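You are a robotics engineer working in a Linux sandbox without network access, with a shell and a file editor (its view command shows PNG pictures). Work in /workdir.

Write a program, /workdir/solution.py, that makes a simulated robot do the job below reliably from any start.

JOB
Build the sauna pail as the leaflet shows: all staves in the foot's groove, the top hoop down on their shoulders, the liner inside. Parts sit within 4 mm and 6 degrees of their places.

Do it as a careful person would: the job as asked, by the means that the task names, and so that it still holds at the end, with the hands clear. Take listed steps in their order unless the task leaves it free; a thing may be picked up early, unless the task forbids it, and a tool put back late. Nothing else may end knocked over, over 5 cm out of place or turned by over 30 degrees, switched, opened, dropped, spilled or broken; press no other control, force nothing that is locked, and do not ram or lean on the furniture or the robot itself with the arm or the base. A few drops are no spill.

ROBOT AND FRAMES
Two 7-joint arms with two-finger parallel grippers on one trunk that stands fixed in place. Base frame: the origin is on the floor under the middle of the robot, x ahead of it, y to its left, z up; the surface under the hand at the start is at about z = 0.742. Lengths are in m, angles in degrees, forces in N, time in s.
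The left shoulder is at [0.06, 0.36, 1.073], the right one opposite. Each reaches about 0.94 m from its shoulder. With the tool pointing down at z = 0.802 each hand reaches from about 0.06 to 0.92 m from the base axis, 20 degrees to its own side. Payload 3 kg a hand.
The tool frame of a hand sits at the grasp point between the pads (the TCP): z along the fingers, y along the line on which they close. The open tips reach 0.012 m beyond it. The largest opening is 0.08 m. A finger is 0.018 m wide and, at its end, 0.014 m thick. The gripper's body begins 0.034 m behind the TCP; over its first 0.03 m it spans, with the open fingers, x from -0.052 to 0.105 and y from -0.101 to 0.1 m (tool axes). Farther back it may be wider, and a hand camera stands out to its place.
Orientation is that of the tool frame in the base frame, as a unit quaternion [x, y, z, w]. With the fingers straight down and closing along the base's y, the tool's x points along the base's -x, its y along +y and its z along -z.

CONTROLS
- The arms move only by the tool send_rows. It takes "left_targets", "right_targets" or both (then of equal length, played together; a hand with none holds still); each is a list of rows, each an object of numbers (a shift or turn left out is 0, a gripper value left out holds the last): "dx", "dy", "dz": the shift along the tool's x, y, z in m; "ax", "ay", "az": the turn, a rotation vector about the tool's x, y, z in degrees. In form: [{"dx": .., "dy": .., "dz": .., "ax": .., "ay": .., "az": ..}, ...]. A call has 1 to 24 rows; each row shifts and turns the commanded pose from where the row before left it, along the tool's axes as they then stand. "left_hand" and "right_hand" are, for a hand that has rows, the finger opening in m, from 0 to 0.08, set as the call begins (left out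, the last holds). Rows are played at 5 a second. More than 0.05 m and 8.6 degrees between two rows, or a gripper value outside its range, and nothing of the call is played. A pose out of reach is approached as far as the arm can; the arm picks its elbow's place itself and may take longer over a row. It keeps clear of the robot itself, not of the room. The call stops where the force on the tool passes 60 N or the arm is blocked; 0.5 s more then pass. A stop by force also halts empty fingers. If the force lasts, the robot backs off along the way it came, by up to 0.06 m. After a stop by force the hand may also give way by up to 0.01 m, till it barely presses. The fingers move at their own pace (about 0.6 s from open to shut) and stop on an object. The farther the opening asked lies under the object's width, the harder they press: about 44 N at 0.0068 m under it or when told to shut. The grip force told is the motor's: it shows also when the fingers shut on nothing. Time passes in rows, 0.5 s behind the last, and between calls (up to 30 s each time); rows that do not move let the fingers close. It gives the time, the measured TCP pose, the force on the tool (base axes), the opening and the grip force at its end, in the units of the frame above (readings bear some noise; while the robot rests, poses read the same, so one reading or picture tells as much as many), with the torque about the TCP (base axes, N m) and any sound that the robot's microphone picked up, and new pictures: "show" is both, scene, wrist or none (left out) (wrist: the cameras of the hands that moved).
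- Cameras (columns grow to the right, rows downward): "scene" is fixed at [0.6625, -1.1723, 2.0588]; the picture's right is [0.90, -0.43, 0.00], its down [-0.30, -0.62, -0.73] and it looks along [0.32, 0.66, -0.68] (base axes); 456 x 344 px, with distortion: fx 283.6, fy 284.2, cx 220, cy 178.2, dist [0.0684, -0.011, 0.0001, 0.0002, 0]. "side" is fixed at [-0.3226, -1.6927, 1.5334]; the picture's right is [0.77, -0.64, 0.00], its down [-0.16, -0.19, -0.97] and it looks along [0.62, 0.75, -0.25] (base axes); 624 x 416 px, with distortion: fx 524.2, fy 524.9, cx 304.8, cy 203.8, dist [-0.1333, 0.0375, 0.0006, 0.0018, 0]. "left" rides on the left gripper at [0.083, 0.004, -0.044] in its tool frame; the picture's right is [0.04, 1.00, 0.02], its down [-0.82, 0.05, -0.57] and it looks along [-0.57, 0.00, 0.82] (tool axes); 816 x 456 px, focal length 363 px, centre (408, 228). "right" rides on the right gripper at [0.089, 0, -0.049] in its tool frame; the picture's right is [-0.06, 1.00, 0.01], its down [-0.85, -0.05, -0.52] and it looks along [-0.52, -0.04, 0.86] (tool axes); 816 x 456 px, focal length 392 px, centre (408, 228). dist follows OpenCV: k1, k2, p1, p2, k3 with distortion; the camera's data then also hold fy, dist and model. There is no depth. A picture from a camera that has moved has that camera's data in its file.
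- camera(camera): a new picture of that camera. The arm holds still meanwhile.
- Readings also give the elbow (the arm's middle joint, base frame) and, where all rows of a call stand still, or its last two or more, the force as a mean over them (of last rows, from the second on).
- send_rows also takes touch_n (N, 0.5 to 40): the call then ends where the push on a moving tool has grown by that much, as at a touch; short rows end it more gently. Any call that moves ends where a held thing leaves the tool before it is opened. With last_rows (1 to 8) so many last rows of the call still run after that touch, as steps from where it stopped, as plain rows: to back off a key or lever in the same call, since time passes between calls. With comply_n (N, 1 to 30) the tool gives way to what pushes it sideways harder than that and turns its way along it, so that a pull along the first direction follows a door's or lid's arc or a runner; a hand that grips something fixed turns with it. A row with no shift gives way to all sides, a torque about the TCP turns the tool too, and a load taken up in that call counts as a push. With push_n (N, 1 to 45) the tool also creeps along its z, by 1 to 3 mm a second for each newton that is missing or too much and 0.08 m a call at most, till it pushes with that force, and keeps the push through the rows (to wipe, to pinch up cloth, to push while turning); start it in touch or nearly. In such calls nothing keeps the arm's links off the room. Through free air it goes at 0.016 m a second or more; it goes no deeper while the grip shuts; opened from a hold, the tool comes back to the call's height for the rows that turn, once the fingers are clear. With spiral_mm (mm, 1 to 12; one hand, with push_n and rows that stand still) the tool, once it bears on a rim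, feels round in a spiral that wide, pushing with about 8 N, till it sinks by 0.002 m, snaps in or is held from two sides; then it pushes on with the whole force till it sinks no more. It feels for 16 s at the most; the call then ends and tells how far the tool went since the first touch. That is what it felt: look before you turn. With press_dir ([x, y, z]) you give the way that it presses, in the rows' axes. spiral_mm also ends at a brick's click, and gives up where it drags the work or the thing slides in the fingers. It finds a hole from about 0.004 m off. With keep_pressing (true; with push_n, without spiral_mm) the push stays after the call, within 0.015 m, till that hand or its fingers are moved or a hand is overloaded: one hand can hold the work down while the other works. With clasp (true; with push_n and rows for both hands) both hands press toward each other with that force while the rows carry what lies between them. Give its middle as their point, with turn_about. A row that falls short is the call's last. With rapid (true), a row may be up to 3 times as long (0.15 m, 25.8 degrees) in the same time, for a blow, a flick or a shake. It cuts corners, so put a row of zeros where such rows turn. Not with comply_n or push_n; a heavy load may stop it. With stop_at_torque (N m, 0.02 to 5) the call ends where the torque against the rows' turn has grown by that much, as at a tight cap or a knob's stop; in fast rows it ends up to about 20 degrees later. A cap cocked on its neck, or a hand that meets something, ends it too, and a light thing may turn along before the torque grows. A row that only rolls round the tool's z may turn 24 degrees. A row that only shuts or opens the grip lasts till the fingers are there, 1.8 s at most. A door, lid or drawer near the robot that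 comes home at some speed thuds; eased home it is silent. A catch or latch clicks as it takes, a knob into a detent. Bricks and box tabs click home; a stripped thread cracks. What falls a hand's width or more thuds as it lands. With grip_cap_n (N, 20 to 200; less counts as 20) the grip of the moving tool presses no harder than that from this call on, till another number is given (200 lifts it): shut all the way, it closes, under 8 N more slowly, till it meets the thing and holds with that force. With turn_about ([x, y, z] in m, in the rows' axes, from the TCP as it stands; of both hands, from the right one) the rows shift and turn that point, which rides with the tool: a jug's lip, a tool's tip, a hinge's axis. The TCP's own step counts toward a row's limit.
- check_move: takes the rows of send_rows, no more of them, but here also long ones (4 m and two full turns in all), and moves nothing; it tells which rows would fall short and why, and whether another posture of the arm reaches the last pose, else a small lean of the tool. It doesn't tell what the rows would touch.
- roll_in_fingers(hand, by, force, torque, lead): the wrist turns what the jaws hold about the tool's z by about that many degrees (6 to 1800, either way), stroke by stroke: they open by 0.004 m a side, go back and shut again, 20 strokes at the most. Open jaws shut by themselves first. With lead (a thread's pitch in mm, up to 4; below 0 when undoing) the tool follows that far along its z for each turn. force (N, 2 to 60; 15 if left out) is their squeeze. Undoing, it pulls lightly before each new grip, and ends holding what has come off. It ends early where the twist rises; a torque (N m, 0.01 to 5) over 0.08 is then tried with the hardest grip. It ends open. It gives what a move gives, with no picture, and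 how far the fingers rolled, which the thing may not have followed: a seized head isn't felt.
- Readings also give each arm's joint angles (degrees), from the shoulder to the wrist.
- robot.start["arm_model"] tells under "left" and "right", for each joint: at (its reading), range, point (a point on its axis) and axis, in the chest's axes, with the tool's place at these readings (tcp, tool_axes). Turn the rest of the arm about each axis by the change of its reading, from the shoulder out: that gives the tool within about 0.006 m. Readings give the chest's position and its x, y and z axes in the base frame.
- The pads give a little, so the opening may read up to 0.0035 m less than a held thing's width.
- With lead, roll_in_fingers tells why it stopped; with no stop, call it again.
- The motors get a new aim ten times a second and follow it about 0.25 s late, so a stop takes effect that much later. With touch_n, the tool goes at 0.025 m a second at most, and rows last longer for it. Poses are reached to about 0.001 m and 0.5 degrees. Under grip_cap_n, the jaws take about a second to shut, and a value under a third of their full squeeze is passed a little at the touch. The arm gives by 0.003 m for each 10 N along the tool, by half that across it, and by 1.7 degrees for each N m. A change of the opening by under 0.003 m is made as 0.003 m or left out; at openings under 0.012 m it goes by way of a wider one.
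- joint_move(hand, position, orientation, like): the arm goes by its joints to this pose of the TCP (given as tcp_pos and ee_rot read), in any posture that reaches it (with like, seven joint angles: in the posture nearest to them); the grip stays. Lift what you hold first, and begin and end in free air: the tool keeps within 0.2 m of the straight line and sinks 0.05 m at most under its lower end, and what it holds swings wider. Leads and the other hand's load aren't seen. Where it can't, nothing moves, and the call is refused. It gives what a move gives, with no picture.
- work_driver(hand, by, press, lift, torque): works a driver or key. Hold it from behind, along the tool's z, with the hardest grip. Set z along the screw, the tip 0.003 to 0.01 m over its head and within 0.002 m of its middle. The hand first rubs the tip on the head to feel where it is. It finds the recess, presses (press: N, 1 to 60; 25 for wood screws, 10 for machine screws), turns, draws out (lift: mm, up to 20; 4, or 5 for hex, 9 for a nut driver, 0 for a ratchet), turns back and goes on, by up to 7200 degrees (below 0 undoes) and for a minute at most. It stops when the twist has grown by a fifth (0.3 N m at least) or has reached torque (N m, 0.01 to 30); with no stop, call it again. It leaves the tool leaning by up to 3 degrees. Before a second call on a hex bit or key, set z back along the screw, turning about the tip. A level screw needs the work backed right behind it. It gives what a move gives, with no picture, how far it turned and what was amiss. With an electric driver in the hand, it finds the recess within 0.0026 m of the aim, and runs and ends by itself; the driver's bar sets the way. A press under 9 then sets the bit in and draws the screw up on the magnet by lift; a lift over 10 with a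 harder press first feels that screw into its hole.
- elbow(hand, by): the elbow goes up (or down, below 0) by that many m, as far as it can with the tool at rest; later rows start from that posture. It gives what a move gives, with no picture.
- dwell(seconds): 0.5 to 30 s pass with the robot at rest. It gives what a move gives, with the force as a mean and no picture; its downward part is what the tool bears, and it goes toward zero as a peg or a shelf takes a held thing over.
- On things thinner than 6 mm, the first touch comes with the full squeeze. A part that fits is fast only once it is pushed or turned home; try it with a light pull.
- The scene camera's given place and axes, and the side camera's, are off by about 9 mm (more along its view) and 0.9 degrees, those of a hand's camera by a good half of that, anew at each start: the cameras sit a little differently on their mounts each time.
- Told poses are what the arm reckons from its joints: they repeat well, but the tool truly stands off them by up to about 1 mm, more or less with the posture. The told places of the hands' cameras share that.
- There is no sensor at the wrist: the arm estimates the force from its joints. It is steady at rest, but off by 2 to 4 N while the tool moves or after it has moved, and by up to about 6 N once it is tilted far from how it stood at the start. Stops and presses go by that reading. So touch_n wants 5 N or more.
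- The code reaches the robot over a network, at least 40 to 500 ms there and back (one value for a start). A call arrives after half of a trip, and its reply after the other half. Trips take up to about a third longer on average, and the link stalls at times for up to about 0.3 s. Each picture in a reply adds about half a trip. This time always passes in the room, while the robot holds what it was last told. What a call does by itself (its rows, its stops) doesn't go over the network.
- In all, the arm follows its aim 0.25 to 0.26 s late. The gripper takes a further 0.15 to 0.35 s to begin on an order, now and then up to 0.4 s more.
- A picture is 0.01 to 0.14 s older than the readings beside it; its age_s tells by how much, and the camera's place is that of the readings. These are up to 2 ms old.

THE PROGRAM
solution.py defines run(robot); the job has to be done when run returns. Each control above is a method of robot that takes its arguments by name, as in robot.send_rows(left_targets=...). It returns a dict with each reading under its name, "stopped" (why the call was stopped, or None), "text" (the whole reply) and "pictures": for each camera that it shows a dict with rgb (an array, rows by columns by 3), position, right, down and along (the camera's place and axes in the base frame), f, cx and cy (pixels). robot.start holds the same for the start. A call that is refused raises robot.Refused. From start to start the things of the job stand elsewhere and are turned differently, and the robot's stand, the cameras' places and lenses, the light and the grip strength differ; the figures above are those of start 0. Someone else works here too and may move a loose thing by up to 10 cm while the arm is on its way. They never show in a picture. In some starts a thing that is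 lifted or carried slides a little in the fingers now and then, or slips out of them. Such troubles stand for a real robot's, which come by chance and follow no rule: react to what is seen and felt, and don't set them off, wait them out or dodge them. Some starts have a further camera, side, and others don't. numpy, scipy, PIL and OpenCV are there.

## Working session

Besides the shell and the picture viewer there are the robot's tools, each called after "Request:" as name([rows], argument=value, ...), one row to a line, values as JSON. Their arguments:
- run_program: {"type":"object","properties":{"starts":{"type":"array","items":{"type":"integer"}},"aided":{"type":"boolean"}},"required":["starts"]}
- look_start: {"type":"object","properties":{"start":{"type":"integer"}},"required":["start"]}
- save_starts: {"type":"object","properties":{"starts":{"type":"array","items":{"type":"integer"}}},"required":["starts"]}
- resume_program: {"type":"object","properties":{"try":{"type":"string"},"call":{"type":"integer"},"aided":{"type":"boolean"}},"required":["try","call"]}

Start 0 reads:
time_s: 0.0
left_tcp_pos: [0.4815, 0.0563, 1.0208]
left_ee_rot: [0.001, 1.0, 0.0, -0.001]
left_wrist_force: [0.0, 0.0, 0.0]
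left_moment: [0.0, 0.0, 0.0]
left_gripper_width: 0.0799
left_grip_force: 0.0
left_joint angles: [30.6, -1.5, 5.1, 128.1, 0.2, 53.4, 35.6]
left_elbow: [0.12, 0.316, 1.391]
right_tcp_pos: [0.5464, -0.4251, 1.0762]
right_ee_rot: [-0.001, 1.0, 0.0, -0.001]
right_wrist_force: [0.0, 0.0, 0.0]
right_moment: [0.0, 0.0, 0.0]
right_gripper_width: 0.0799
right_grip_force: 0.2
right_joint angles: [-7.9, -9.8, 0.2, 128.9, 0.1, 60.9, -7.7]
right_elbow: [0.087, -0.3631, 1.398]
chest position: [0.0, 0.0002, 1.073]
chest axes: [[1.0, 0.0001, 0.0], [-0.0001, 1.0, 0.0], [0.0, 0.0, 1.0]]
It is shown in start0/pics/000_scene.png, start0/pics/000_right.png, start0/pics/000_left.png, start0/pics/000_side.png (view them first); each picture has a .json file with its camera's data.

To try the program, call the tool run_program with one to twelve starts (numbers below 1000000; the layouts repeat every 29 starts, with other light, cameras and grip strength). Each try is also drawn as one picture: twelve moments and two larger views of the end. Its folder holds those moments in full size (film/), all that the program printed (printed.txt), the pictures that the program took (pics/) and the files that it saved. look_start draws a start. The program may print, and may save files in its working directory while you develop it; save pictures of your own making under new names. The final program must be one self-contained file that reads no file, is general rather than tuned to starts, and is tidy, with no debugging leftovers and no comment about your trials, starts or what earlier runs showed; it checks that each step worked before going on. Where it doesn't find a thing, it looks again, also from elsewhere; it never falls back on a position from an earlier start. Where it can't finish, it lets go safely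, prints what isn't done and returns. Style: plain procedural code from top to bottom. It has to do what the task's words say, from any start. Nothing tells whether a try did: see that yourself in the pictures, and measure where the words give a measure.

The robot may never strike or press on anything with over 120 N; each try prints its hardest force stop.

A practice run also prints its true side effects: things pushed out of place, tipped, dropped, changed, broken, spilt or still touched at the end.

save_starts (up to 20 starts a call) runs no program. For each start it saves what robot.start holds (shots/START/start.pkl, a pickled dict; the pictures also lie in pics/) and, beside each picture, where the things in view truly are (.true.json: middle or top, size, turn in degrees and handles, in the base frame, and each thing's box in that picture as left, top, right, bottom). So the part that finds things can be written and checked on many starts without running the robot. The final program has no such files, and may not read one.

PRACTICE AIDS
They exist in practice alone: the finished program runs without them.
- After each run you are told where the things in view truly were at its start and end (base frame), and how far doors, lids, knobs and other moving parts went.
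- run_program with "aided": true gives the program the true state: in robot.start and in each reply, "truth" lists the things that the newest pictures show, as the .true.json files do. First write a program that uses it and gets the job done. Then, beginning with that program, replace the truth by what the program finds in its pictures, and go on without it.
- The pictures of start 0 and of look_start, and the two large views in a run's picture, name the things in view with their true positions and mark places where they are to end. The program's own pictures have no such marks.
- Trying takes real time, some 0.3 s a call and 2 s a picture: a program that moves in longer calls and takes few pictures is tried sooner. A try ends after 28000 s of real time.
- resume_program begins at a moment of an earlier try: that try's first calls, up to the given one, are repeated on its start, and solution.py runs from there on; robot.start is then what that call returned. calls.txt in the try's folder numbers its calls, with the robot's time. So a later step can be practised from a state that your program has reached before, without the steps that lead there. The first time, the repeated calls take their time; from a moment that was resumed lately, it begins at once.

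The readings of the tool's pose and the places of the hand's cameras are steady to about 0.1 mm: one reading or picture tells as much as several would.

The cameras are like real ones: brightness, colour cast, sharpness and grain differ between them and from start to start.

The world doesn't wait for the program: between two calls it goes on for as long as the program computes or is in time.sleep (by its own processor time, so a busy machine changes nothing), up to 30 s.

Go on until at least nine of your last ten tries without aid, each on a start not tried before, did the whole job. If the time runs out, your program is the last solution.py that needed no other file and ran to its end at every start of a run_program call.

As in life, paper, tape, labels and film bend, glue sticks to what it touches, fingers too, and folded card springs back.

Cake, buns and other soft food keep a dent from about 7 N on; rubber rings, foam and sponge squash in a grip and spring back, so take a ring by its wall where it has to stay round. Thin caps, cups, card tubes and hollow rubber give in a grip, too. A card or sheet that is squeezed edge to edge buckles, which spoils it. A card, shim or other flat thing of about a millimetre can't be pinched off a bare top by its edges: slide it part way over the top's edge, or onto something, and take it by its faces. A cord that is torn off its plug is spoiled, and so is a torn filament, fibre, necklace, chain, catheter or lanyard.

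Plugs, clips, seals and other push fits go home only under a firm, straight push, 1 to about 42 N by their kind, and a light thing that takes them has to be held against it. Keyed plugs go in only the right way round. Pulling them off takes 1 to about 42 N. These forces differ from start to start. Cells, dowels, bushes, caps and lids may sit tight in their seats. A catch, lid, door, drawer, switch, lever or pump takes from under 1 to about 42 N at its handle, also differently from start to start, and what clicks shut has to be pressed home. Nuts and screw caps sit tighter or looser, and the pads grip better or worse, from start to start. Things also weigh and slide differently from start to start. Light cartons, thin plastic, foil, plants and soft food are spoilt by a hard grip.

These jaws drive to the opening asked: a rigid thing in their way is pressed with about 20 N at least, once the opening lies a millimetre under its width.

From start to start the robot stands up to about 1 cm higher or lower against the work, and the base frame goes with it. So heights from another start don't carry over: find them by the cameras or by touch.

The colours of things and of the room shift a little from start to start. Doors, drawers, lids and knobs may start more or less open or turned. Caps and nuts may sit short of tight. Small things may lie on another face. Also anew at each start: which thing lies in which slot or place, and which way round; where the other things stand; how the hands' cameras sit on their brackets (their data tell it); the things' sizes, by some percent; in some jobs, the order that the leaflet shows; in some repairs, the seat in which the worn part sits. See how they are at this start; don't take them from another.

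```bash
cd /workdir; ls -laR . | head -50; for f in start0/pics/*.json; do echo $f; cat $f; echo; done; nproc; free -g; python3 -V
```

```text
.:
total 16
drwxr-xr-x  4 agent agent 4096 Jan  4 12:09 .
drwxr-xr-x 22 root  root  4096 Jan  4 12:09 ..
drwxr-xr-x  2 agent agent 4096 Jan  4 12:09 pics
drwxr-xr-x  3 agent agent 4096 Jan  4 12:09 start0

./pics:
total 8
drwxr-xr-x 2 agent agent 4096 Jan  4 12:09 .
drwxr-xr-x 4 agent agent 4096 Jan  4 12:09 ..

./start0:
total 12
drwxr-xr-x 3 agent agent 4096 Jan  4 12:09 .
drwxr-xr-x 4 agent agent 4096 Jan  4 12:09 ..
drwxr-xr-x 2 agent agent 4096 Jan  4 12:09 pics

./start0/pics:
total 1664
drwxr-xr-x 2 agent agent   4096 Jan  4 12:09 .
drwxr-xr-x 3 agent agent   4096 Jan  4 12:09 ..
-rw-r--r-- 1 agent agent    195 Jan  1  1970 000_left.json
-rw-r--r-- 1 agent agent 496698 Jan  1  1970 000_left.png
-rw-r--r-- 1 agent agent    198 Jan  1  1970 000_right.json
-rw-r--r-- 1 agent agent 496310 Jan  1  1970 000_right.png
-rw-r--r-- 1 agent agent    275 Jan  1  1970 000_scene.json
-rw-r--r-- 1 agent agent 242461 Jan  1  1970 000_scene.png
-rw-r--r-- 1 agent agent    278 Jan  1  1970 000_side.json
-rw-r--r-- 1 agent agent 430795 Jan  1  1970 000_side.png
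start0/pics/000_left.json
{"position": [0.3982, 0.059, 1.065], "right": [-0.0377, 0.999, -0.0225], "down": [0.8199, 0.0437, 0.571], "along": [0.5714, 0.0031, -0.8206], "f": 363.2, "cx": 408.0, "cy": 228.0, "age_s": 0.015}
start0/pics/000_right.json
{"position": [0.4584, -0.4261, 1.1262], "right": [0.062, 0.998, -0.0137], "down": [0.8554, -0.046, 0.5158], "along": [0.5141, -0.0437, -0.8566], "f": 391.9, "cx": 408.0, "cy": 228.0, "age_s": 0.019}
start0/pics/000_scene.json
{"position": [0.6625, -1.1723, 2.0588], "right": [0.9012, -0.4333, 0.0], "down": [-0.296, -0.6156, -0.7303], "along": [0.3165, 0.6582, -0.6831], "f": 283.6, "cx": 220.0, "cy": 178.2, "fy": 284.2, "dist": [0.0684, -0.011, 0.0001, 0.0002, 0], "model": "radial", "age_s": 0.091}
start0/pics/000_side.json
{"position": [-0.3226, -1.6927, 1.5334], "right": [0.7691, -0.6392, 0.0], "down": [-0.1581, -0.1902, -0.9689], "along": [0.6193, 0.7452, -0.2473], "f": 524.2, "cx": 304.8, "cy": 203.8, "fy": 524.9, "dist": [-0.1333, 0.0375, 0.0006, 0.0018, 0], "model": "radial", "age_s": 0.088}
2
               total        used        free      shared  buff/cache   available
Mem:               3           0           3           0           0           3
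Swap:              0           0           0
Python 3.13.15
```

View /workdir/start0/pics/000_scene.png

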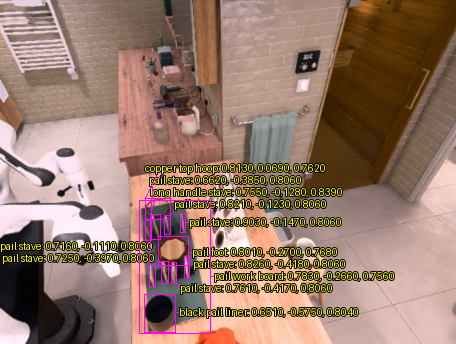

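View /workdir/start0/pics/000_right.png

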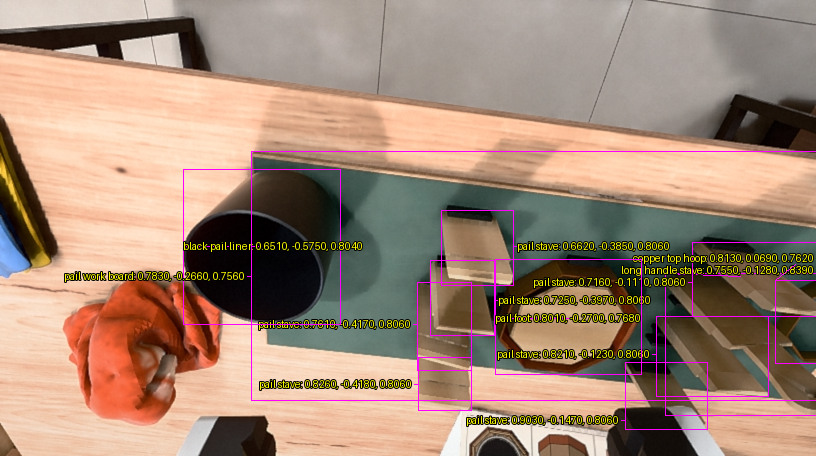

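View /workdir/start0/pics/000_left.png

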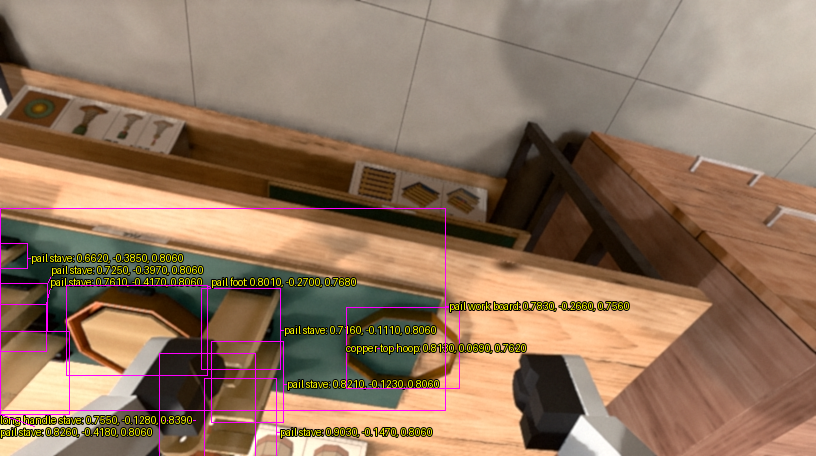

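View /workdir/start0/pics/000_side.png

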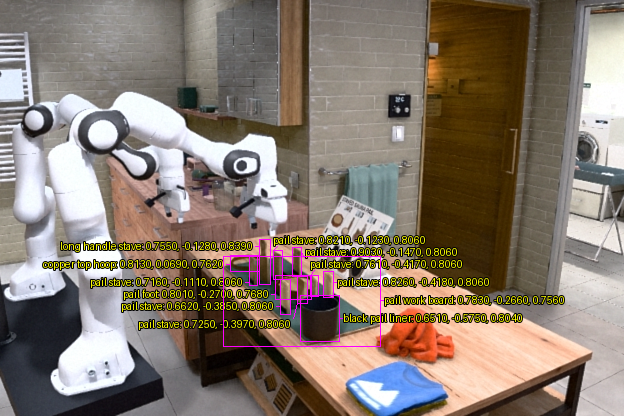

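Request:
save_starts(starts=[0,1,2,3,4,5,6,7,8,9,10,11,12,13])

```text
shots/0: start.pkl, pics/000_scene.true.json, pics/000_right.true.json, pics/000_left.true.json, pics/000_side.true.json
shots/1: start.pkl, pics/000_scene.true.json, pics/000_right.true.json, pics/000_left.true.json, pics/000_side.true.json
shots/2: start.pkl, pics/000_scene.true.json, pics/000_right.true.json, pics/000_left.true.json, pics/000_side.true.json
shots/3: start.pkl, pics/000_scene.true.json, pics/000_right.true.json, pics/000_left.true.json, pics/000_side.true.json
shots/4: start.pkl, pics/000_scene.true.json, pics/000_right.true.json, pics/000_left.true.json, pics/000_side.true.json
shots/5: start.pkl, pics/000_scene.true.json, pics/000_right.true.json, pics/000_left.true.json, pics/000_side.true.json
shots/6: start.pkl, pics/000_scene.true.json, pics/000_right.true.json, pics/000_left.true.json, pics/000_side.true.json
shots/7: start.pkl, pics/000_scene.true.json, pics/000_right.true.json, pics/000_left.true.json, pics/000_side.true.json
shots/8: start.pkl, pics/000_scene.true.json, pics/000_right.true.json, pics/000_left.true.json, pics/000_side.true.json
shots/9: start.pkl, pics/000_scene.true.json, pics/000_right.true.json, pics/000_left.true.json, pics/000_side.true.json
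shots/10: start.pkl, pics/000_scene.true.json, pics/000_right.true.json, pics/000_left.true.json, pics/000_side.true.json
shots/11: start.pkl, pics/000_scene.true.json, pics/000_right.true.json, pics/000_left.true.json, pics/000_side.true.json
shots/12: start.pkl, pics/000_scene.true.json, pics/000_right.true.json, pics/000_left.true.json, pics/000_side.true.json
shots/13: start.pkl, pics/000_scene.true.json, pics/000_right.true.json, pics/000_left.true.json, pics/000_side.true.json
```

```bash
cd /workdir; ls shots/0 shots/0/pics; cat shots/0/pics/000_scene.true.json; echo; python3 -c "
import pickle
d=pickle.load(open('shots/0/start.pkl','rb'))
for k,v in d.items():
    if k=='pictures':
        for c,p in v.items(): print(c,{a:(b if a!='rgb' else b.shape) for a,b in p.items()})
    else: print(k,':',v)
"; pip list 2>/dev/null
```

```text
shots/0:
pics
start.pkl

shots/0/pics:
000_left.json
000_left.png
000_left.true.json
000_right.json
000_right.png
000_right.true.json
000_scene.json
000_scene.png
000_scene.true.json
000_side.json
000_side.png
000_side.true.json
{"time_s": 0.0, "things": [{"name": "long handle stave", "centre": [0.755, -0.128, 0.839], "size": [0.058, 0.01, 0.172], "yaw": 93.0, "tilt": 0, "foot_top_z": [0.753, 0.925], "box": [150, 214, 160, 239]}, {"name": "pail stave", "centre": [0.826, -0.418, 0.806], "size": [0.058, 0.01, 0.106], "yaw": -104.0, "tilt": 0, "foot_top_z": [0.753, 0.859], "box": [184, 256, 189, 278]}, {"name": "pail stave", "centre": [0.761, -0.417, 0.806], "size": [0.058, 0.01, 0.106], "yaw": -113.0, "tilt": 0, "foot_top_z": [0.753, 0.859], "box": [171, 262, 176, 283]}, {"name": "pail stave", "centre": [0.725, -0.397, 0.806], "size": [0.058, 0.01, 0.106], "yaw": 79.0, "tilt": 0, "foot_top_z": [0.753, 0.859], "box": [161, 261, 168, 283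]}, {"name": "pail stave", "centre": [0.903, -0.147, 0.806], "size": [0.058, 0.01, 0.106], "yaw": -101.0, "tilt": 0, "foot_top_z": [0.753, 0.859], "box": [180, 213, 185, 232]}, {"name": "pail stave", "centre": [0.716, -0.111, 0.806], "size": [0.058, 0.01, 0.106], "yaw": 79.0, "tilt": 0, "foot_top_z": [0.753, 0.859], "box": [145, 220, 151, 240]}, {"name": "pail stave", "centre": [0.662, -0.385, 0.806], "size": [0.058, 0.01, 0.106], "yaw": -101.0, "tilt": 0, "foot_top_z": [0.753, 0.859], "box": [149, 264, 155, 287]}, {"name": "pail stave", "centre": [0.821, -0.123, 0.806], "size": [0.058, 0.01, 0.106], "yaw": 82.0, "tilt": 0, "foot_top_z": [0.753, 0.859], "box": [164, 215, 170, 234]}, {"name": "copper top hoop", "centre": [0.813, 0.069, 0.762], "size": [0.145, 0.145, 0.017], "yaw": 86.0, "tilt": 0, "foot_top_z": [0.753, 0.771], "box": [145, 198, 170, 219]}, {"name": "black pail liner", "centre": [0.651, -0.575, 0.804], "size": [0.119, 0.119, 0.102], "yaw": -40.0, "tilt": 0, "foot_top_z": [0.753, 0.855], "box": [144, 294, 175, 332]}, {"name": "pail foot", "centre": [0.801, -0.27, 0.768], "size": [0.149, 0.149, 0.029], "yaw": -101.0, "tilt": 0, "foot_top_z": [0.753, 0.782], "box": [158, 236, 188, 265]}, {"name": "pail work board", "centre": [0.783, -0.266, 0.756], "size": [0.732, 0.27, 0.029], "yaw": -101.0, "tilt": 0, "foot_top_z": [0.742, 0.771], "box": [139, 200, 210, 333]}]}
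stopped : None
text : time_s: 0.0
left_tcp_pos: [0.4815, 0.0563, 1.0208]
left_ee_rot: [0.001, 1.0, 0.0, -0.001]
left_wrist_force: [0.0, 0.0, 0.0]
left_moment: [0.0, 0.0, 0.0]
left_gripper_width: 0.0799
left_grip_force: 0.0
left_joint angles: [30.6, -1.5, 5.1, 128.1, 0.2, 53.4, 35.6]
left_elbow: [0.12, 0.316, 1.391]
right_tcp_pos: [0.5464, -0.4251, 1.0762]
right_ee_rot: [-0.001, 1.0, 0.0, -0.001]
right_wrist_force: [0.0, 0.0, 0.0]
right_moment: [0.0, 0.0, 0.0]
right_gripper_width: 0.0799
right_grip_force: 0.2
right_joint angles: [-7.9, -9.8, 0.2, 128.9, 0.1, 60.9, -7.7]
right_elbow: [0.087, -0.3631, 1.398]
chest position: [0.0, 0.0002, 1.073]
chest axes: [[1.0, 0.0001, 0.0], [-0.0001, 1.0, 0.0], [0.0, 0.0, 1.0]]
time_s : 0.0
left_tcp_pos : [0.4815, 0.0563, 1.0208]
left_ee_rot : [0.001, 1.0, 0.0, -0.001]
left_wrist_force : [0.0, 0.0, 0.0]
left_moment : [0.0, 0.0, 0.0]
left_gripper_width : 0.0799
left_grip_force : 0.0
left_joint angles : [30.6, -1.5, 5.1, 128.1, 0.2, 53.4, 35.6]
left_elbow : [0.12, 0.316, 1.391]
right_tcp_pos : [0.5464, -0.4251, 1.0762]
right_ee_rot : [-0.001, 1.0, 0.0, -0.001]
right_wrist_force : [0.0, 0.0, 0.0]
right_moment : [0.0, 0.0, 0.0]
right_gripper_width : 0.0799
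right_grip_force : 0.2
right_joint angles : [-7.9, -9.8, 0.2, 128.9, 0.1, 60.9, -7.7]
right_elbow : [0.087, -0.3631, 1.398]
chest position : [0.0, 0.0002, 1.073]
chest axes : [[1.0, 0.0001, 0.0], [-0.0001, 1.0, 0.0], [0.0, 0.0, 1.0]]
scene {'position': array([ 0.6625, -1.1723,  2.0588]), 'right': array([ 0.9012, -0.4333,  0.    ]), 'down': array([-0.296 , -0.6156, -0.7303]), 'along': array([ 0.3165,  0.6582, -0.6831]), 'f': 283.6, 'cx': 220.0, 'cy': 178.2, 'fy': 284.2, 'dist': array([ 0.0684, -0.011 ,  0.0001,  0.0002,  0.    ]), 'model': 'radial', 'age_s': 0.091, 'rgb': (344, 456, 3)}
right {'position': array([ 0.4584, -0.4261,  1.1262]), 'right': array([ 0.062 ,  0.998 , -0.0137]), 'down': array([ 0.8554, -0.046 ,  0.5158]), 'along': array([ 0.5141, -0.0437, -0.8566]), 'f': 391.9, 'cx': 408.0, 'cy': 228.0, 'age_s': 0.019, 'rgb': (456, 816, 3)}
left {'position': array([0.3982, 0.059 , 1.065 ]), 'right': array([-0.0377,  0.999 , -0.0225]), 'down': array([0.8199, 0.0437, 0.571 ]), 'along': array([ 0.5714,  0.0031, -0.8206]), 'f': 363.2, 'cx': 408.0, 'cy': 228.0, 'age_s': 0.015, 'rgb': (456, 816, 3)}
side {'position': array([-0.3226, -1.6927,  1.5334]), 'right': array([ 0.7691, -0.6392,  0.    ]), 'down': array([-0.1581, -0.1902, -0.9689]), 'along': array([ 0.6193,  0.7452, -0.2473]), 'f': 524.2, 'cx': 304.8, 'cy': 203.8, 'fy': 524.9, 'dist': array([-0.1333,  0.0375,  0.0006,  0.0018,  0.    ]), 'model': 'radial', 'age_s': 0.088, 'rgb': (416, 624, 3)}
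arm_model : {'left': {'at': [30.61, -1.46, 5.15, 128.14, 0.21, 53.36, 35.55], 'range': [[-164.0, 164.0], [-99.0, 99.0], [-164.0, 164.0], [6.0, 174.0], [-164.0, 164.0], [-33.0, 179.0], [-209.0, 119.0]], 'point': [[0.06, 0.36, 0.0], [0.06, 0.36, 0.0], [0.0531, 0.3641, 0.3159], [0.12, 0.3159, 0.318], [0.4101, 0.1075, 0.1548], [0.4101, 0.1075, 0.1548], [0.4815, 0.0562, 0.0477]], 'axis': [[0.0, 0.0, -1.0], [0.5092, 0.8607, 0.0], [0.0219, -0.013, -0.9997], [0.5843, 0.8115, 0.0023], [-0.6516, 0.4675, 0.5974], [0.5825, 0.8128, -0.0007], [0.001, 0.0001, 1.0]], 'slides': [False, False, False, False, False, False, False], 'tcp': [0.4814, 0.0562, -0.0523], 'tool_axes': [[-1.0, 0.0014, 0.001], [0.0014, 1.0, -0.0001], [-0.001, -0.0001, -1.0]]}, 'right': {'at': [-7.87, -9.79, 0.21, 128.93, 0.06, 60.94, -7.75], 'range': [[-164.0, 164.0], [-99.0, 99.0], [-164.0, 164.0], [6.0, 174.0], [-164.0, 164.0], [-33.0, 179.0], [-209.0, 119.0]], 'point': [[0.06, -0.36, 0.0], [0.06, -0.36, 0.0], [0.0068, -0.3526, 0.3114], [0.0874, -0.3635, 0.3254], [0.4596, -0.4136, 0.2105], [0.4596, -0.4136, 0.2105], [0.5466, -0.4253, 0.1034]], 'axis': [[0.0, 0.0, 1.0], [0.1369, 0.9906, 0.0], [-0.1684, 0.0233, 0.9854], [0.1333, 0.9911, -0.0006], [0.8656, -0.1167, -0.487], [0.1338, 0.991, 0.0003], [-0.0014, 0.0005, -1.0]], 'slides': [False, False, False, False, False, False, False], 'tcp': [0.5465, -0.4253, 0.0034], 'tool_axes': [[-1.0, -0.0011, 0.0014], [-0.0011, 1.0, 0.0005], [-0.0014, 0.0005, -1.0]]}}
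```

Request:
save_starts(starts=[14,15,16,17,18])

```text
shots/14: start.pkl, pics/000_scene.true.json, pics/000_right.true.json, pics/000_left.true.json, pics/000_side.true.json
shots/15: start.pkl, pics/000_scene.true.json, pics/000_right.true.json, pics/000_left.true.json, pics/000_side.true.json
shots/16: start.pkl, pics/000_scene.true.json, pics/000_right.true.json, pics/000_left.true.json, pics/000_side.true.json
shots/17: start.pkl, pics/000_scene.true.json, pics/000_right.true.json, pics/000_left.true.json, pics/000_side.true.json
shots/18: start.pkl, pics/000_scene.true.json, pics/000_right.true.json, pics/000_left.true.json, pics/000_side.true.json
```

```bash
cd /workdir; cat > tr.py <<'E'
import json,glob,pickle,numpy as np
def truth(s):
    best=[]
    for f in glob.glob(f'shots/{s}/pics/*.true.json'):
        for t in json.load(open(f))['things']:
            if not any(b['name']==t['name'] and b['centre']==t['centre'] for b in best): best.append(t)
    return best
if __name__=='__main__':
  for s in range(19):
    T=truth(s); d=pickle.load(open(f'shots/{s}/start.pkl','rb'))
    b=[t for t in T if 'board' in t['name']][0]
    print('==',s,list(d['pictures']),d['left_tcp_pos'],d['right_tcp_pos'],d['chest position'],'board',b['centre'],b['size'],b['yaw'],b['foot_top_z'], [ (round(p['f']),p['rgb'].shape[:2]) for p in d['pictures'].values()])
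    a=np.radians(b['yaw']);R=np.array([[np.cos(a),np.sin(a)],[-np.sin(a),np.cos(a)]])
    for t in T:
        if t is b: continue
        print('   ',t['name'].ljust(20),t['centre'],np.round(R@(np.array(t['centre'][:2])-b['centre'][:2]),3),t['size'],(t['yaw']-b['yaw']+180)%360-180,t['tilt'],t['foot_top_z'])
E
python3 tr.py | head -130;python3 tr.py | grep ==
```

```text
== 0 ['scene', 'right', 'left', 'side'] [0.4815, 0.0563, 1.0208] [0.5464, -0.4251, 1.0762] [0.0, 0.0002, 1.073] board [0.783, -0.266, 0.756] [0.732, 0.27, 0.029] -101.0 [0.742, 0.771] [(284, (344, 456)), (392, (456, 816)), (363, (456, 816)), (524, (416, 624))]
    long handle stave    [0.755, -0.128, 0.839] [-0.13  -0.054] [0.058, 0.01, 0.172] -166.0 0 [0.753, 0.925]
    pail stave           [0.826, -0.418, 0.806] [0.141 0.071] [0.058, 0.01, 0.106] -3.0 0 [0.753, 0.859]
    pail stave           [0.761, -0.417, 0.806] [0.152 0.007] [0.058, 0.01, 0.106] -12.0 0 [0.753, 0.859]
    pail stave           [0.725, -0.397, 0.806] [ 0.14  -0.032] [0.058, 0.01, 0.106] -180.0 0 [0.753, 0.859]
    pail stave           [0.903, -0.147, 0.806] [-0.14   0.095] [0.058, 0.01, 0.106] 0.0 0 [0.753, 0.859]
    pail stave           [0.716, -0.111, 0.806] [-0.139 -0.095] [0.058, 0.01, 0.106] -180.0 0 [0.753, 0.859]
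    pail stave           [0.662, -0.385, 0.806] [ 0.14  -0.096] [0.058, 0.01, 0.106] 0.0 0 [0.753, 0.859]
    pail stave           [0.821, -0.123, 0.806] [-0.148  0.01 ] [0.058, 0.01, 0.106] -177.0 0 [0.753, 0.859]
    copper top hoop      [0.813, 0.069, 0.762] [-0.335 -0.034] [0.145, 0.145, 0.017] -173.0 0 [0.753, 0.771]
    black pail liner     [0.651, -0.575, 0.804] [ 0.329 -0.071] [0.119, 0.119, 0.102] 61.0 0 [0.753, 0.855]
    pail foot            [0.801, -0.27, 0.768] [0.    0.018] [0.149, 0.149, 0.029] 0.0 0 [0.753, 0.782]
== 1 ['scene', 'right', 'left', 'side'] [0.4721, 0.2687, 1.0246] [0.5041, -0.214, 1.0373] [-0.0, -0.0001, 1.0731] board [0.748, 0.013, 0.758] [0.752, 0.277, 0.03] -81.0 [0.743, 0.773] [(327, (344, 456)), (387, (456, 816)), (380, (456, 816)), (509, (416, 624))]
    long handle stave    [0.803, -0.124, 0.843] [0.144 0.033] [0.06, 0.01, 0.176] 0.0 0 [0.755, 0.931]
    pail stave           [0.867, -0.113, 0.809] [0.143 0.098] [0.06, 0.01, 0.109] 0.0 0 [0.755, 0.864]
    pail stave           [0.608, 0.152, 0.809] [-0.159 -0.117] [0.06, 0.01, 0.109] 2.0 0 [0.755, 0.864]
    pail stave           [0.738, -0.134, 0.809] [ 0.144 -0.033] [0.06, 0.01, 0.109] -180.0 0 [0.755, 0.864]
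    pail stave           [0.674, -0.144, 0.809] [ 0.143 -0.098] [0.06, 0.01, 0.109] -180.0 0 [0.755, 0.864]
    pail stave           [0.822, 0.17, 0.809] [-0.143  0.098] [0.06, 0.01, 0.109] -180.0 0 [0.755, 0.864]
    pail stave           [0.693, 0.149, 0.809] [-0.143 -0.033] [0.06, 0.01, 0.109] -180.0 0 [0.755, 0.864]
    pail stave           [0.758, 0.16, 0.809] [-0.144  0.033] [0.06, 0.01, 0.109] 0.0 0 [0.755, 0.864]
    copper top hoop      [0.644, 0.32, 0.764] [-0.319 -0.055] [0.149, 0.149, 0.018] 110.0 0 [0.755, 0.773]
    black pail liner     [0.824, -0.309, 0.808] [0.33  0.025] [0.122, 0.122, 0.105] -17.0 0 [0.755, 0.86]
    pail foot            [0.767, 0.016, 0.77] [0.    0.019] [0.153, 0.153, 0.03] 0.0 0 [0.755, 0.785]
== 0 ['scene', 'right', 'left', 'side'] [0.4815, 0.0563, 1.0208] [0.5464, -0.4251, 1.0762] [0.0, 0.0002, 1.073] board [0.783, -0.266, 0.756] [0.732, 0.27, 0.029] -101.0 [0.742, 0.771] [(284, (344, 456)), (392, (456, 816)), (363, (456, 816)), (524, (416, 624))]
== 1 ['scene', 'right', 'left', 'side'] [0.4721, 0.2687, 1.0246] [0.5041, -0.214, 1.0373] [-0.0, -0.0001, 1.0731] board [0.748, 0.013, 0.758] [0.752, 0.277, 0.03] -81.0 [0.743, 0.773] [(327, (344, 456)), (387, (456, 816)), (380, (456, 816)), (509, (416, 624))]Traceback (most recent call last):
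  File "/workdir/tr.py", line 11, in <module>
    b=[t for t in T if 'board' in t['name']][0]
      ~~~~~~~~~~~~~~~~~~~~~~~~~~~~~~~~~~~~~~^^^
IndexError: list index out of range
Traceback (most recent call last):
  File "/workdir/tr.py", line 11, in <module>
    b=[t for t in T if 'board' in t['name']][0]
      ~~~~~~~~~~~~~~~~~~~~~~~~~~~~~~~~~~~~~~^^^
IndexError: list index out of range
```

```bash
cd /workdir; python3 -c "
import cv2,numpy as np,scipy
print(cv2.__version__,np.__version__,scipy.__version__)
ims=[cv2.resize(cv2.imread(f'shots/{s}/pics/000_scene.png'),(456,344)) for s in range(12)]
cv2.imwrite('m.png',np.vstack([np.hstack(ims[i:i+4]) for i in range(0,12,4)]))
"
```

```text
4.12.0 2.3.5 1.16.1
```

View /workdir/m.png

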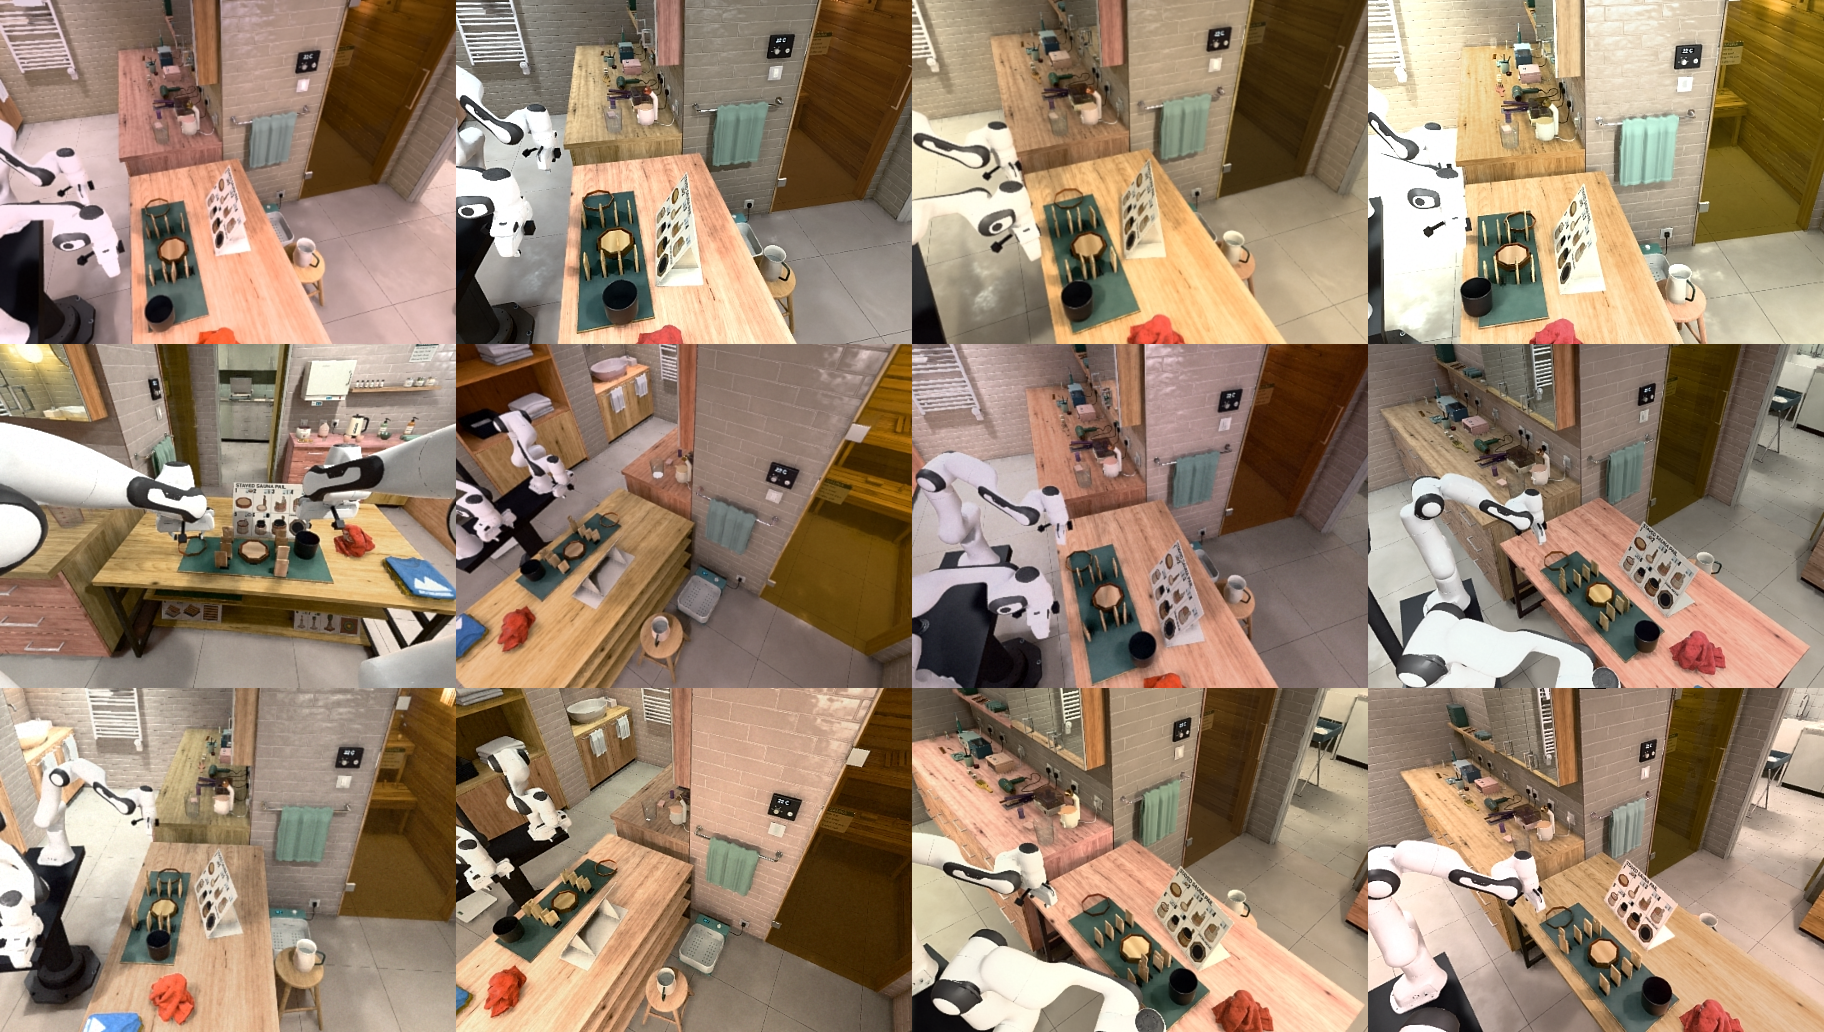

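```bash
cd /workdir; cat > tr.py <<'E'
import json,glob,pickle,numpy as np
def truth(s):
    best=[]
    for f in glob.glob(f'shots/{s}/pics/*.true.json'):
        for t in json.load(open(f))['things']:
            if not any(b['name']==t['name'] and b.get('centre')==t.get('centre') for b in best): best.append(t)
    return best
if __name__=='__main__':
  for s in range(19):
    T=truth(s); d=pickle.load(open(f'shots/{s}/start.pkl','rb'))
    b=[t for t in T if 'foot' in t['name']][0]
    print('==',s,len(d['pictures']),d['left_tcp_pos'],d['right_tcp_pos'],d['chest position'][2],'foot',b['centre'],b['size'],b['yaw'],b['foot_top_z'], [ (round(p['f'])) for p in d['pictures'].values()])
    a=np.radians(b['yaw']);R=np.array([[np.cos(a),np.sin(a)],[-np.sin(a),np.cos(a)]])
    k=b['size'][0]/0.149
    o=[]
    for t in T:
        if t is b: continue
        p=np.round(R@(np.array(t['centre'][:2])-b['centre'][:2])*1000/k).astype(int)
        o.append(({'long handle stave':'L','pail stave':'s','copper top hoop':'hoop','black pail liner':'liner'}.get(t['name'],t['name']),int(p[0]),int(p[1]),int((t['yaw']-b['yaw']+90)%360-90),t['tilt']))
    o.sort(key=lambda x:(len(x[0])>1,x[1]>0,x[2]))
    print('   ',' '.join(f'{n}({x},{y},{w}'+(f',T{t})' if t else ')') for n,x,y,w,t in o))
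E
python3 tr.py
```

```text
== 0 4 [0.4815, 0.0563, 1.0208] [0.5464, -0.4251, 1.0762] 1.073 foot [0.801, -0.27, 0.768] [0.149, 0.149, 0.029] -101.0 [0.753, 0.782] [284, 392, 363, 524]
    s(-140,-114,180) L(-131,-72,194) s(-148,-8,183) s(-140,77,0) s(139,-115,0) s(139,-50,180) s(152,-11,-12) s(141,53,-3) hoop(-335,-53,187) pail work board(0,-18,0) liner(328,-89,61)
== 1 4 [0.4721, 0.2687, 1.0246] [0.5041, -0.214, 1.0373] 1.0731 foot [0.767, 0.016, 0.77] [0.153, 0.153, 0.03] -81.0 [0.755, 0.785] [327, 387, 380, 509]
    s(-155,-132,2) s(-139,-51,180) s(-140,13,0) s(-140,76,180) s(140,-114,180) s(140,-51,180) L(140,13,0) s(139,77,0) hoop(-311,-72,110) pail work board(0,-19,0) liner(321,5,-17)Traceback (most recent call last):
  File "/workdir/tr.py", line 11, in <module>
    b=[t for t in T if 'foot' in t['name']][0]
      ~~~~~~~~~~~~~~~~~~~~~~~~~~~~~~~~~~~~~^^^
IndexError: list index out of range
```

```bash
cd /workdir; for s in $(seq 0 18); do python3 -c "
from tr import *
print($s,sorted(set(t['name'] for t in truth($s))))"; done; cat shots/2/pics/000_scene.true.json
```

```text
0 ['black pail liner', 'copper top hoop', 'long handle stave', 'pail foot', 'pail stave', 'pail work board']
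1 ['black pail liner', 'copper top hoop', 'long handle stave', 'pail foot', 'pail stave', 'pail work board']
2 ['black pail liner', 'copper top hoop', 'long handle stave', 'pail stave']
3 ['black pail liner', 'copper top hoop', 'long handle stave', 'pail stave']
4 ['black pail liner', 'copper top hoop', 'long handle stave', 'pail foot', 'pail stave', 'pail work board']
5 ['black pail liner', 'copper top hoop', 'long handle stave', 'pail foot', 'pail stave', 'pail work board']
6 ['black pail liner', 'copper top hoop', 'long handle stave', 'pail foot', 'pail stave', 'pail work board']
7 ['black pail liner', 'copper top hoop', 'long handle stave', 'pail foot', 'pail stave', 'pail work board']
8 ['black pail liner', 'copper top hoop', 'folded blue t-shirt', 'folded yellow t-shirt', 'long handle stave', 'pail stave']
9 ['black pail liner', 'copper top hoop', 'long handle stave', 'pail foot', 'pail stave', 'pail work board']
10 ['black pail liner', 'copper top hoop', 'long handle stave', 'pail stave']
11 ['black pail liner', 'copper top hoop', 'folded blue t-shirt', 'folded yellow t-shirt', 'long handle stave', 'pail foot', 'pail stave', 'pail work board']
12 ['black pail liner', 'copper top hoop', 'long handle stave', 'pail foot', 'pail stave', 'pail work board']
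13 ['black pail liner', 'copper top hoop', 'long handle stave', 'pail foot', 'pail stave', 'pail work board']
14 ['black pail liner', 'copper top hoop', 'long handle stave', 'pail foot', 'pail stave', 'pail work board']
15 ['black pail liner', 'copper top hoop', 'long handle stave', 'pail foot', 'pail stave', 'pail work board']
16 ['black pail liner', 'copper top hoop', 'long handle stave', 'pail foot', 'pail stave', 'pail work board']
17 ['black pail liner', 'copper top hoop', 'long handle stave', 'pail stave']
18 ['black pail liner', 'copper top hoop', 'long handle stave', 'pail foot', 'pail stave', 'pail work board']
{"time_s": 0.0, "things": [{"name": "long handle stave", "centre": [0.727, 0.03, 0.832], "size": [0.06, 0.01, 0.177], "yaw": 75.0, "tilt": 0, "foot_top_z": [0.743, 0.92], "box": [139, 205, 148, 238]}, {"name": "pail stave", "centre": [0.845, -0.298, 0.798], "size": [0.06, 0.01, 0.109], "yaw": -105.0, "tilt": 0, "foot_top_z": [0.743, 0.853], "box": [198, 246, 205, 272]}, {"name": "pail stave", "centre": [0.754, -0.277, 0.798], "size": [0.06, 0.01, 0.109], "yaw": -106.0, "tilt": 0, "foot_top_z": [0.743, 0.853], "box": [177, 252, 184, 279]}, {"name": "pail stave", "centre": [0.721, -0.253, 0.798], "size": [0.06, 0.01, 0.109], "yaw": 75.0, "tilt": 0, "foot_top_z": [0.743, 0.853], "box": [167, 253, 175, 279]}, {"name": "pail stave", "centre": [0.655, -0.249, 0.798], "size": [0.06, 0.01, 0.109], "yaw": 75.0, "tilt": 0, "foot_top_z": [0.743, 0.853], "box": [152, 259, 160, 283]}, {"name": "pail stave", "centre": [0.837, 0.007, 0.798], "size": [0.06, 0.01, 0.109], "yaw": -111.0, "tilt": 0, "foot_top_z": [0.743, 0.853], "box": [165, 207, 169, 231]}, {"name": "pail stave", "centre": [0.79, 0.013, 0.798], "size": [0.06, 0.01, 0.109], "yaw": -105.0, "tilt": 0, "foot_top_z":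 [0.743, 0.853], "box": [155, 210, 161, 234]}, {"name": "pail stave", "centre": [0.896, -0.02, 0.798], "size": [0.06, 0.01, 0.109], "yaw": -97.0, "tilt": 0, "foot_top_z": [0.743, 0.853], "box": [177, 206, 184, 229]}, {"name": "copper top hoop", "centre": [0.883, 0.226, 0.752], "size": [0.149, 0.149, 0.018], "yaw": -123.0, "tilt": 0, "foot_top_z": [0.743, 0.761], "box": [142, 188, 171, 209]}, {"name": "black pail liner", "centre": [0.625, -0.391, 0.796], "size": [0.123, 0.123, 0.105], "yaw": -88.0, "tilt": 0, "foot_top_z": [0.743, 0.849], "box": [149, 280, 182, 322]}]}
```

```bash
cd /workdir; cat > tr.py <<'E'
import json,glob,pickle,numpy as np
def truth(s):
    best=[]
    for f in glob.glob(f'shots/{s}/pics/*.true.json'):
        for t in json.load(open(f))['things']:
            if not any(b['name']==t['name'] and b.get('centre')==t.get('centre') for b in best): best.append(t)
    return best
if __name__=='__main__':
  for s in range(19):
    T=truth(s); d=pickle.load(open(f'shots/{s}/start.pkl','rb'))
    b=[t for t in T if 'foot' in t['name']]
    L=[t for t in T if 'long' in t['name']][0]
    if not b:
        S=[t for t in T if 'stave' in t['name']]
        b=dict(centre=list(np.round(np.mean([t['centre'] for t in S],0),3).tolist()),yaw=np.median([t['yaw']%180-180 for t in S]),size=[L['size'][2]/.172*.149],foot_top_z=L['foot_top_z'][0])
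    else: b=b[0]
    print('==',s,len(d['pictures']),d['left_tcp_pos'],d['right_tcp_pos'],d['chest position'][2],'foot',b['centre'],b['size'],b['yaw'],b['foot_top_z'], [ (round(p['f'])) for p in d['pictures'].values()])
    a=np.radians(b['yaw']);R=np.array([[np.cos(a),np.sin(a)],[-np.sin(a),np.cos(a)]])
    k=b['size'][0]/0.149
    o=[]
    for t in T:
        if t is b: continue
        p=np.round(R@(np.array(t['centre'][:2])-b['centre'][:2])*1000/k).astype(int)
        o.append(({'long handle stave':'L','pail stave':'s','copper top hoop':'hoop','black pail liner':'liner'}.get(t['name'],t['name']),int(p[0]),int(p[1]),int((t['yaw']-b['yaw']+90)%360-90),t['tilt']))
    o.sort(key=lambda x:(len(x[0])>1,x[1]>0,x[2]))
    print('   ',' '.join(f'{n}({x},{y},{w}'+(f',T{t})' if t else ')') for n,x,y,w,t in o))
E
python3 tr.py
```

```text
== 0 4 [0.4815, 0.0563, 1.0208] [0.5464, -0.4251, 1.0762] 1.073 foot [0.801, -0.27, 0.768] [0.149, 0.149, 0.029] -101.0 [0.753, 0.782] [284, 392, 363, 524]
    s(-140,-114,180) L(-131,-72,194) s(-148,-8,183) s(-140,77,0) s(139,-115,0) s(139,-50,180) s(152,-11,-12) s(141,53,-3) hoop(-335,-53,187) pail work board(0,-18,0) liner(328,-89,61)
== 1 4 [0.4721, 0.2687, 1.0246] [0.5041, -0.214, 1.0373] 1.0731 foot [0.767, 0.016, 0.77] [0.153, 0.153, 0.03] -81.0 [0.755, 0.785] [327, 387, 380, 509]
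    s(-155,-132,2) s(-139,-51,180) s(-140,13,0) s(-140,76,180) s(140,-114,180) s(140,-51,180) L(140,13,0) s(139,77,0) hoop(-311,-72,110) pail work board(0,-19,0) liner(321,5,-17)
== 2 4 [0.6039, 0.1464, 1.0588] [0.5117, -0.2838, 1.0822] 1.0729 foot [0.778, -0.131, 0.802] [0.15333139534883722] -105.0 0.743 [368, 381, 355, 519]
    L(-138,-88,180) s(-138,-25,0) s(-144,21,-6) s(-134,83,8) s(142,-86,180) s(129,-23,180) s(143,14,-1) s(140,105,0) hoop(-362,9,-18) liner(283,-78,17)
== 3 4 [0.4781, 0.0783, 1.002] [0.4877, -0.4894, 1.079] 1.0731 foot [0.688, -0.254, 0.804] [0.149] -99.0 0.747 [487, 382, 416, 519]
    s(-138,-91,180) s(-137,-27,180) s(-135,15,7) L(-138,101,181) s(143,-89,180) s(122,-47,184) s(142,38,0) s(142,101,0) hoop(-260,77,245) liner(265,-123,230)
== 4 4 [0.5804, 0.1224, 1.0049] [0.5502, -0.3697, 1.0592] 1.0728 foot [0.731, -0.163, 0.771] [0.143, 0.143, 0.028] -99.0 [0.757, 0.785] [217, 342, 418, 345]
    s(-157,-115,180) s(-140,-52,180) L(-144,-8,-2) s(-140,75,0) s(125,-141,180) s(140,-52,180) s(139,13,0) s(139,76,0) pail work board(0,-20,0) hoop(-332,20,-72) liner(264,29,-50)
== 5 4 [0.5675, 0.1729, 1.0278] [0.4925, -0.2849, 1.0524] 1.0729 foot [0.747, -0.109, 0.77] [0.146, 0.146, 0.028] -99.0 [0.756, 0.785] [249, 404, 369, 481]
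    L(-138,-143,9) s(-140,-50,0) s(-140,14,179) s(-157,61,177) s(139,-115,180) s(140,-51,180) s(142,-12,187) s(141,76,0) pail work board(0,-19,0) hoop(-357,1,49) liner(261,-69,-57)
== 6 4 [0.5682, 0.1898, 1.0574] [0.5257, -0.2495, 1.0581] 1.073 foot [0.745, -0.024, 0.776] [0.152, 0.152, 0.03] -81.0 [0.761, 0.791] [282, 426, 378, 535]
    s(-139,-115,180) s(-140,-51,180) L(-147,-13,8) s(-140,77,0) s(162,-135,195) s(141,-51,181) s(141,12,0) s(136,54,-14) hoop(-291,-104,256) pail work board(0,-20,0) liner(324,80,197)
== 7 4 [0.5247, 0.3741, 1.0043] [0.41, -0.5918, 1.0454] 1.073 foot [0.742, 0.067, 0.769] [0.143, 0.143, 0.028] -77.0 [0.756, 0.783] [358, 399, 410, 402]
    L(-156,-134,-2) s(-139,-51,180) s(-139,13,0) s(-140,76,180) s(164,-114,180) s(140,-51,180) s(140,13,0) s(146,48,172) hoop(-361,-38,-79) pail work board(0,-19,0) liner(351,-12,-18)
== 8 4 [0.6726, 0.1752, 1.0298] [0.2923, -0.7097, 1.0447] 1.073 foot [0.722, -0.22, 0.814] [0.14293604651162792] -98.0 0.759 [364, 429, 375, 524]
    L(-140,-91,180) s(-140,-27,180) s(-140,36,0) s(-140,100,0) s(125,-108,174) s(140,-27,0) s(139,37,180) s(159,82,8) hoop(-308,2,135) folded blue t-shirt(734,-56,1) folded yellow t-shirt(731,-45,-1) liner(298,59,-15)
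== 9 4 [0.6064, 0.2521, 1.0982] [0.6266, -0.149, 1.0369] 1.073 foot [0.776, 0.058, 0.763] [0.154, 0.154, 0.03] -79.0 [0.748, 0.778] [269, 419, 411, 514]
    s(-140,-115,0) s(-139,-52,180) s(-140,12,0) s(-139,56,184) s(147,-115,0) L(140,-52,0) s(139,12,0) s(134,52,163) pail work board(0,-20,0) hoop(-349,32,91) liner(289,-93,261)
== 10 4 [0.4849, -0.0182, 1.0891] [0.2172, -0.7494, 1.0721] 1.0728 foot [0.706, -0.343, 0.799] [0.14986627906976743] -104.0 0.742 [362, 425, 416, 352]
    s(-138,-89,180) s(-138,-24,180) s(-139,39,180) s(-138,103,180) s(134,-109,171) L(138,-44,1) s(141,41,0) s(143,84,185) hoop(-357,45,110) liner(297,35,86)
== 11 4 [0.5579, 0.2217, 1.0427] [0.3694, -0.6438, 1.0109] 1.073 foot [0.768, -0.05, 0.77] [0.154, 0.154, 0.03] -91.0 [0.755, 0.785] [287, 402, 422, 322]
    L(-137,-140,192) s(-139,-52,180) s(-140,12,0) s(-121,58,2) s(140,-115,180) s(140,-51,180) s(146,13,1) s(139,77,0) hoop(-330,-44,-28) pail work board(0,-19,0) folded blue t-shirt(682,-74,2) folded yellow t-shirt(678,-65,-1) liner(308,18,102)
== 12 4 [0.612, 0.1723, 1.095] [0.5244, -0.3601, 1.0331] 1.0729 foot [0.806, -0.214, 0.761] [0.144, 0.144, 0.028] -91.0 [0.747, 0.775] [409, 432, 423, 529]
    L(-141,-114,180) s(-128,-73,197) s(-140,14,-1) s(-150,54,-14) s(110,-115,176) s(125,-71,183) s(143,-9,6) s(138,55,-8) hoop(-346,-108,140,T7) pail work board(-1,-19,0) liner(295,87,88)
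== 13 4 [0.5273, 0.1707, 1.0295] [0.5691, -0.3723, 1.0145] 1.0731 foot [0.759, -0.142, 0.771] [0.144, 0.144, 0.028] -93.0 [0.757, 0.785] [259, 416, 413, 509]
    s(-140,-115,180) L(-140,-52,180) s(-141,12,0) s(-141,77,180) s(140,-139,199) s(130,-75,171) s(140,14,0) s(140,78,180) pail work board(0,-19,0) hoop(-348,81,25,T6) liner(312,-5,20)
== 14 4 [0.4233, 0.5706, 1.0726] [0.4492, -0.32, 1.0718] 1.0728 foot [0.698, -0.21, 0.77] [0.152, 0.152, 0.029] -103.0 [0.756, 0.785] [468, 421, 413, 529]
    s(-141,-114,180) s(-140,-50,180) s(-140,13,0) s(-140,53,9) s(129,-136,177) s(139,-52,180) s(155,-12,193) L(140,75,180) pail work board(-1,-19,0) hoop(-281,24,27) liner(311,31,149)
== 15 4 [0.4086, 0.0392, 1.0666] [0.4514, -0.4544, 1.0617] 1.073 foot [0.735, -0.278, 0.776] [0.153, 0.153, 0.03] -103.0 [0.761, 0.791] [273, 378, 348, 524]
    s(-140,-115,180) s(-140,-51,180) s(-140,13,0) s(-139,76,180) s(127,-97,-4) s(140,-52,180) L(140,11,0) s(140,75,180) pail work board(0,-20,0) hoop(-303,61,239) liner(353,-69,-9)
== 16 4 [0.5183, 0.3275, 1.1017] [0.5874, -0.1704, 1.0265] 1.073 foot [0.776, 0.017, 0.768] [0.151, 0.151, 0.029] -81.0 [0.753, 0.782] [284, 364, 413, 504]
    s(-141,-114,-1) L(-140,-50,0) s(-156,-9,13) s(-139,77,180) s(139,-116,180) s(134,-78,192) s(140,12,0) s(141,75,0) hoop(-296,-127,-23) pail work board(0,-19,0) liner(235,111,-19)
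== 17 4 [0.5987, 0.2699, 0.999] [0.5042, -0.2472, 1.0873] 1.073 foot [0.768, -0.097, 0.802] [0.1515988372093023] -81.0 0.744 [365, 345, 379, 382]
    s(-138,-94,180) s(-139,-30,180) s(-148,34,0) s(-139,99,0) L(142,-93,0) s(134,-52,167) s(142,34,181) s(142,99,180) hoop(-358,47,-77) liner(276,68,61)
== 18 4 [0.5294, 0.149, 1.0889] [0.572, -0.3177, 1.0489] 1.0731 foot [0.733, -0.2, 0.757] [0.151, 0.151, 0.029] -99.0 [0.742, 0.771] [318, 393, 426, 514]
    s(-137,-136,176) s(-141,-51,180) L(-140,12,180) s(-157,52,173) s(137,-137,192) s(139,-52,182) s(136,-13,15) s(122,95,193) pail work board(-1,-20,0) hoop(-333,46,191) liner(301,-106,178)
```

```bash
cd /workdir; python3 -c "
import cv2,numpy as np,scipy
ims=[cv2.imread(f'shots/{s}/pics/000_{c}.png') for s in (0,12,13) for c in ('right','left')]
cv2.imwrite('m.png',np.vstack([np.hstack(ims[i:i+2]) for i in range(0,6,2)]))
"
```

```text
(no output)
```

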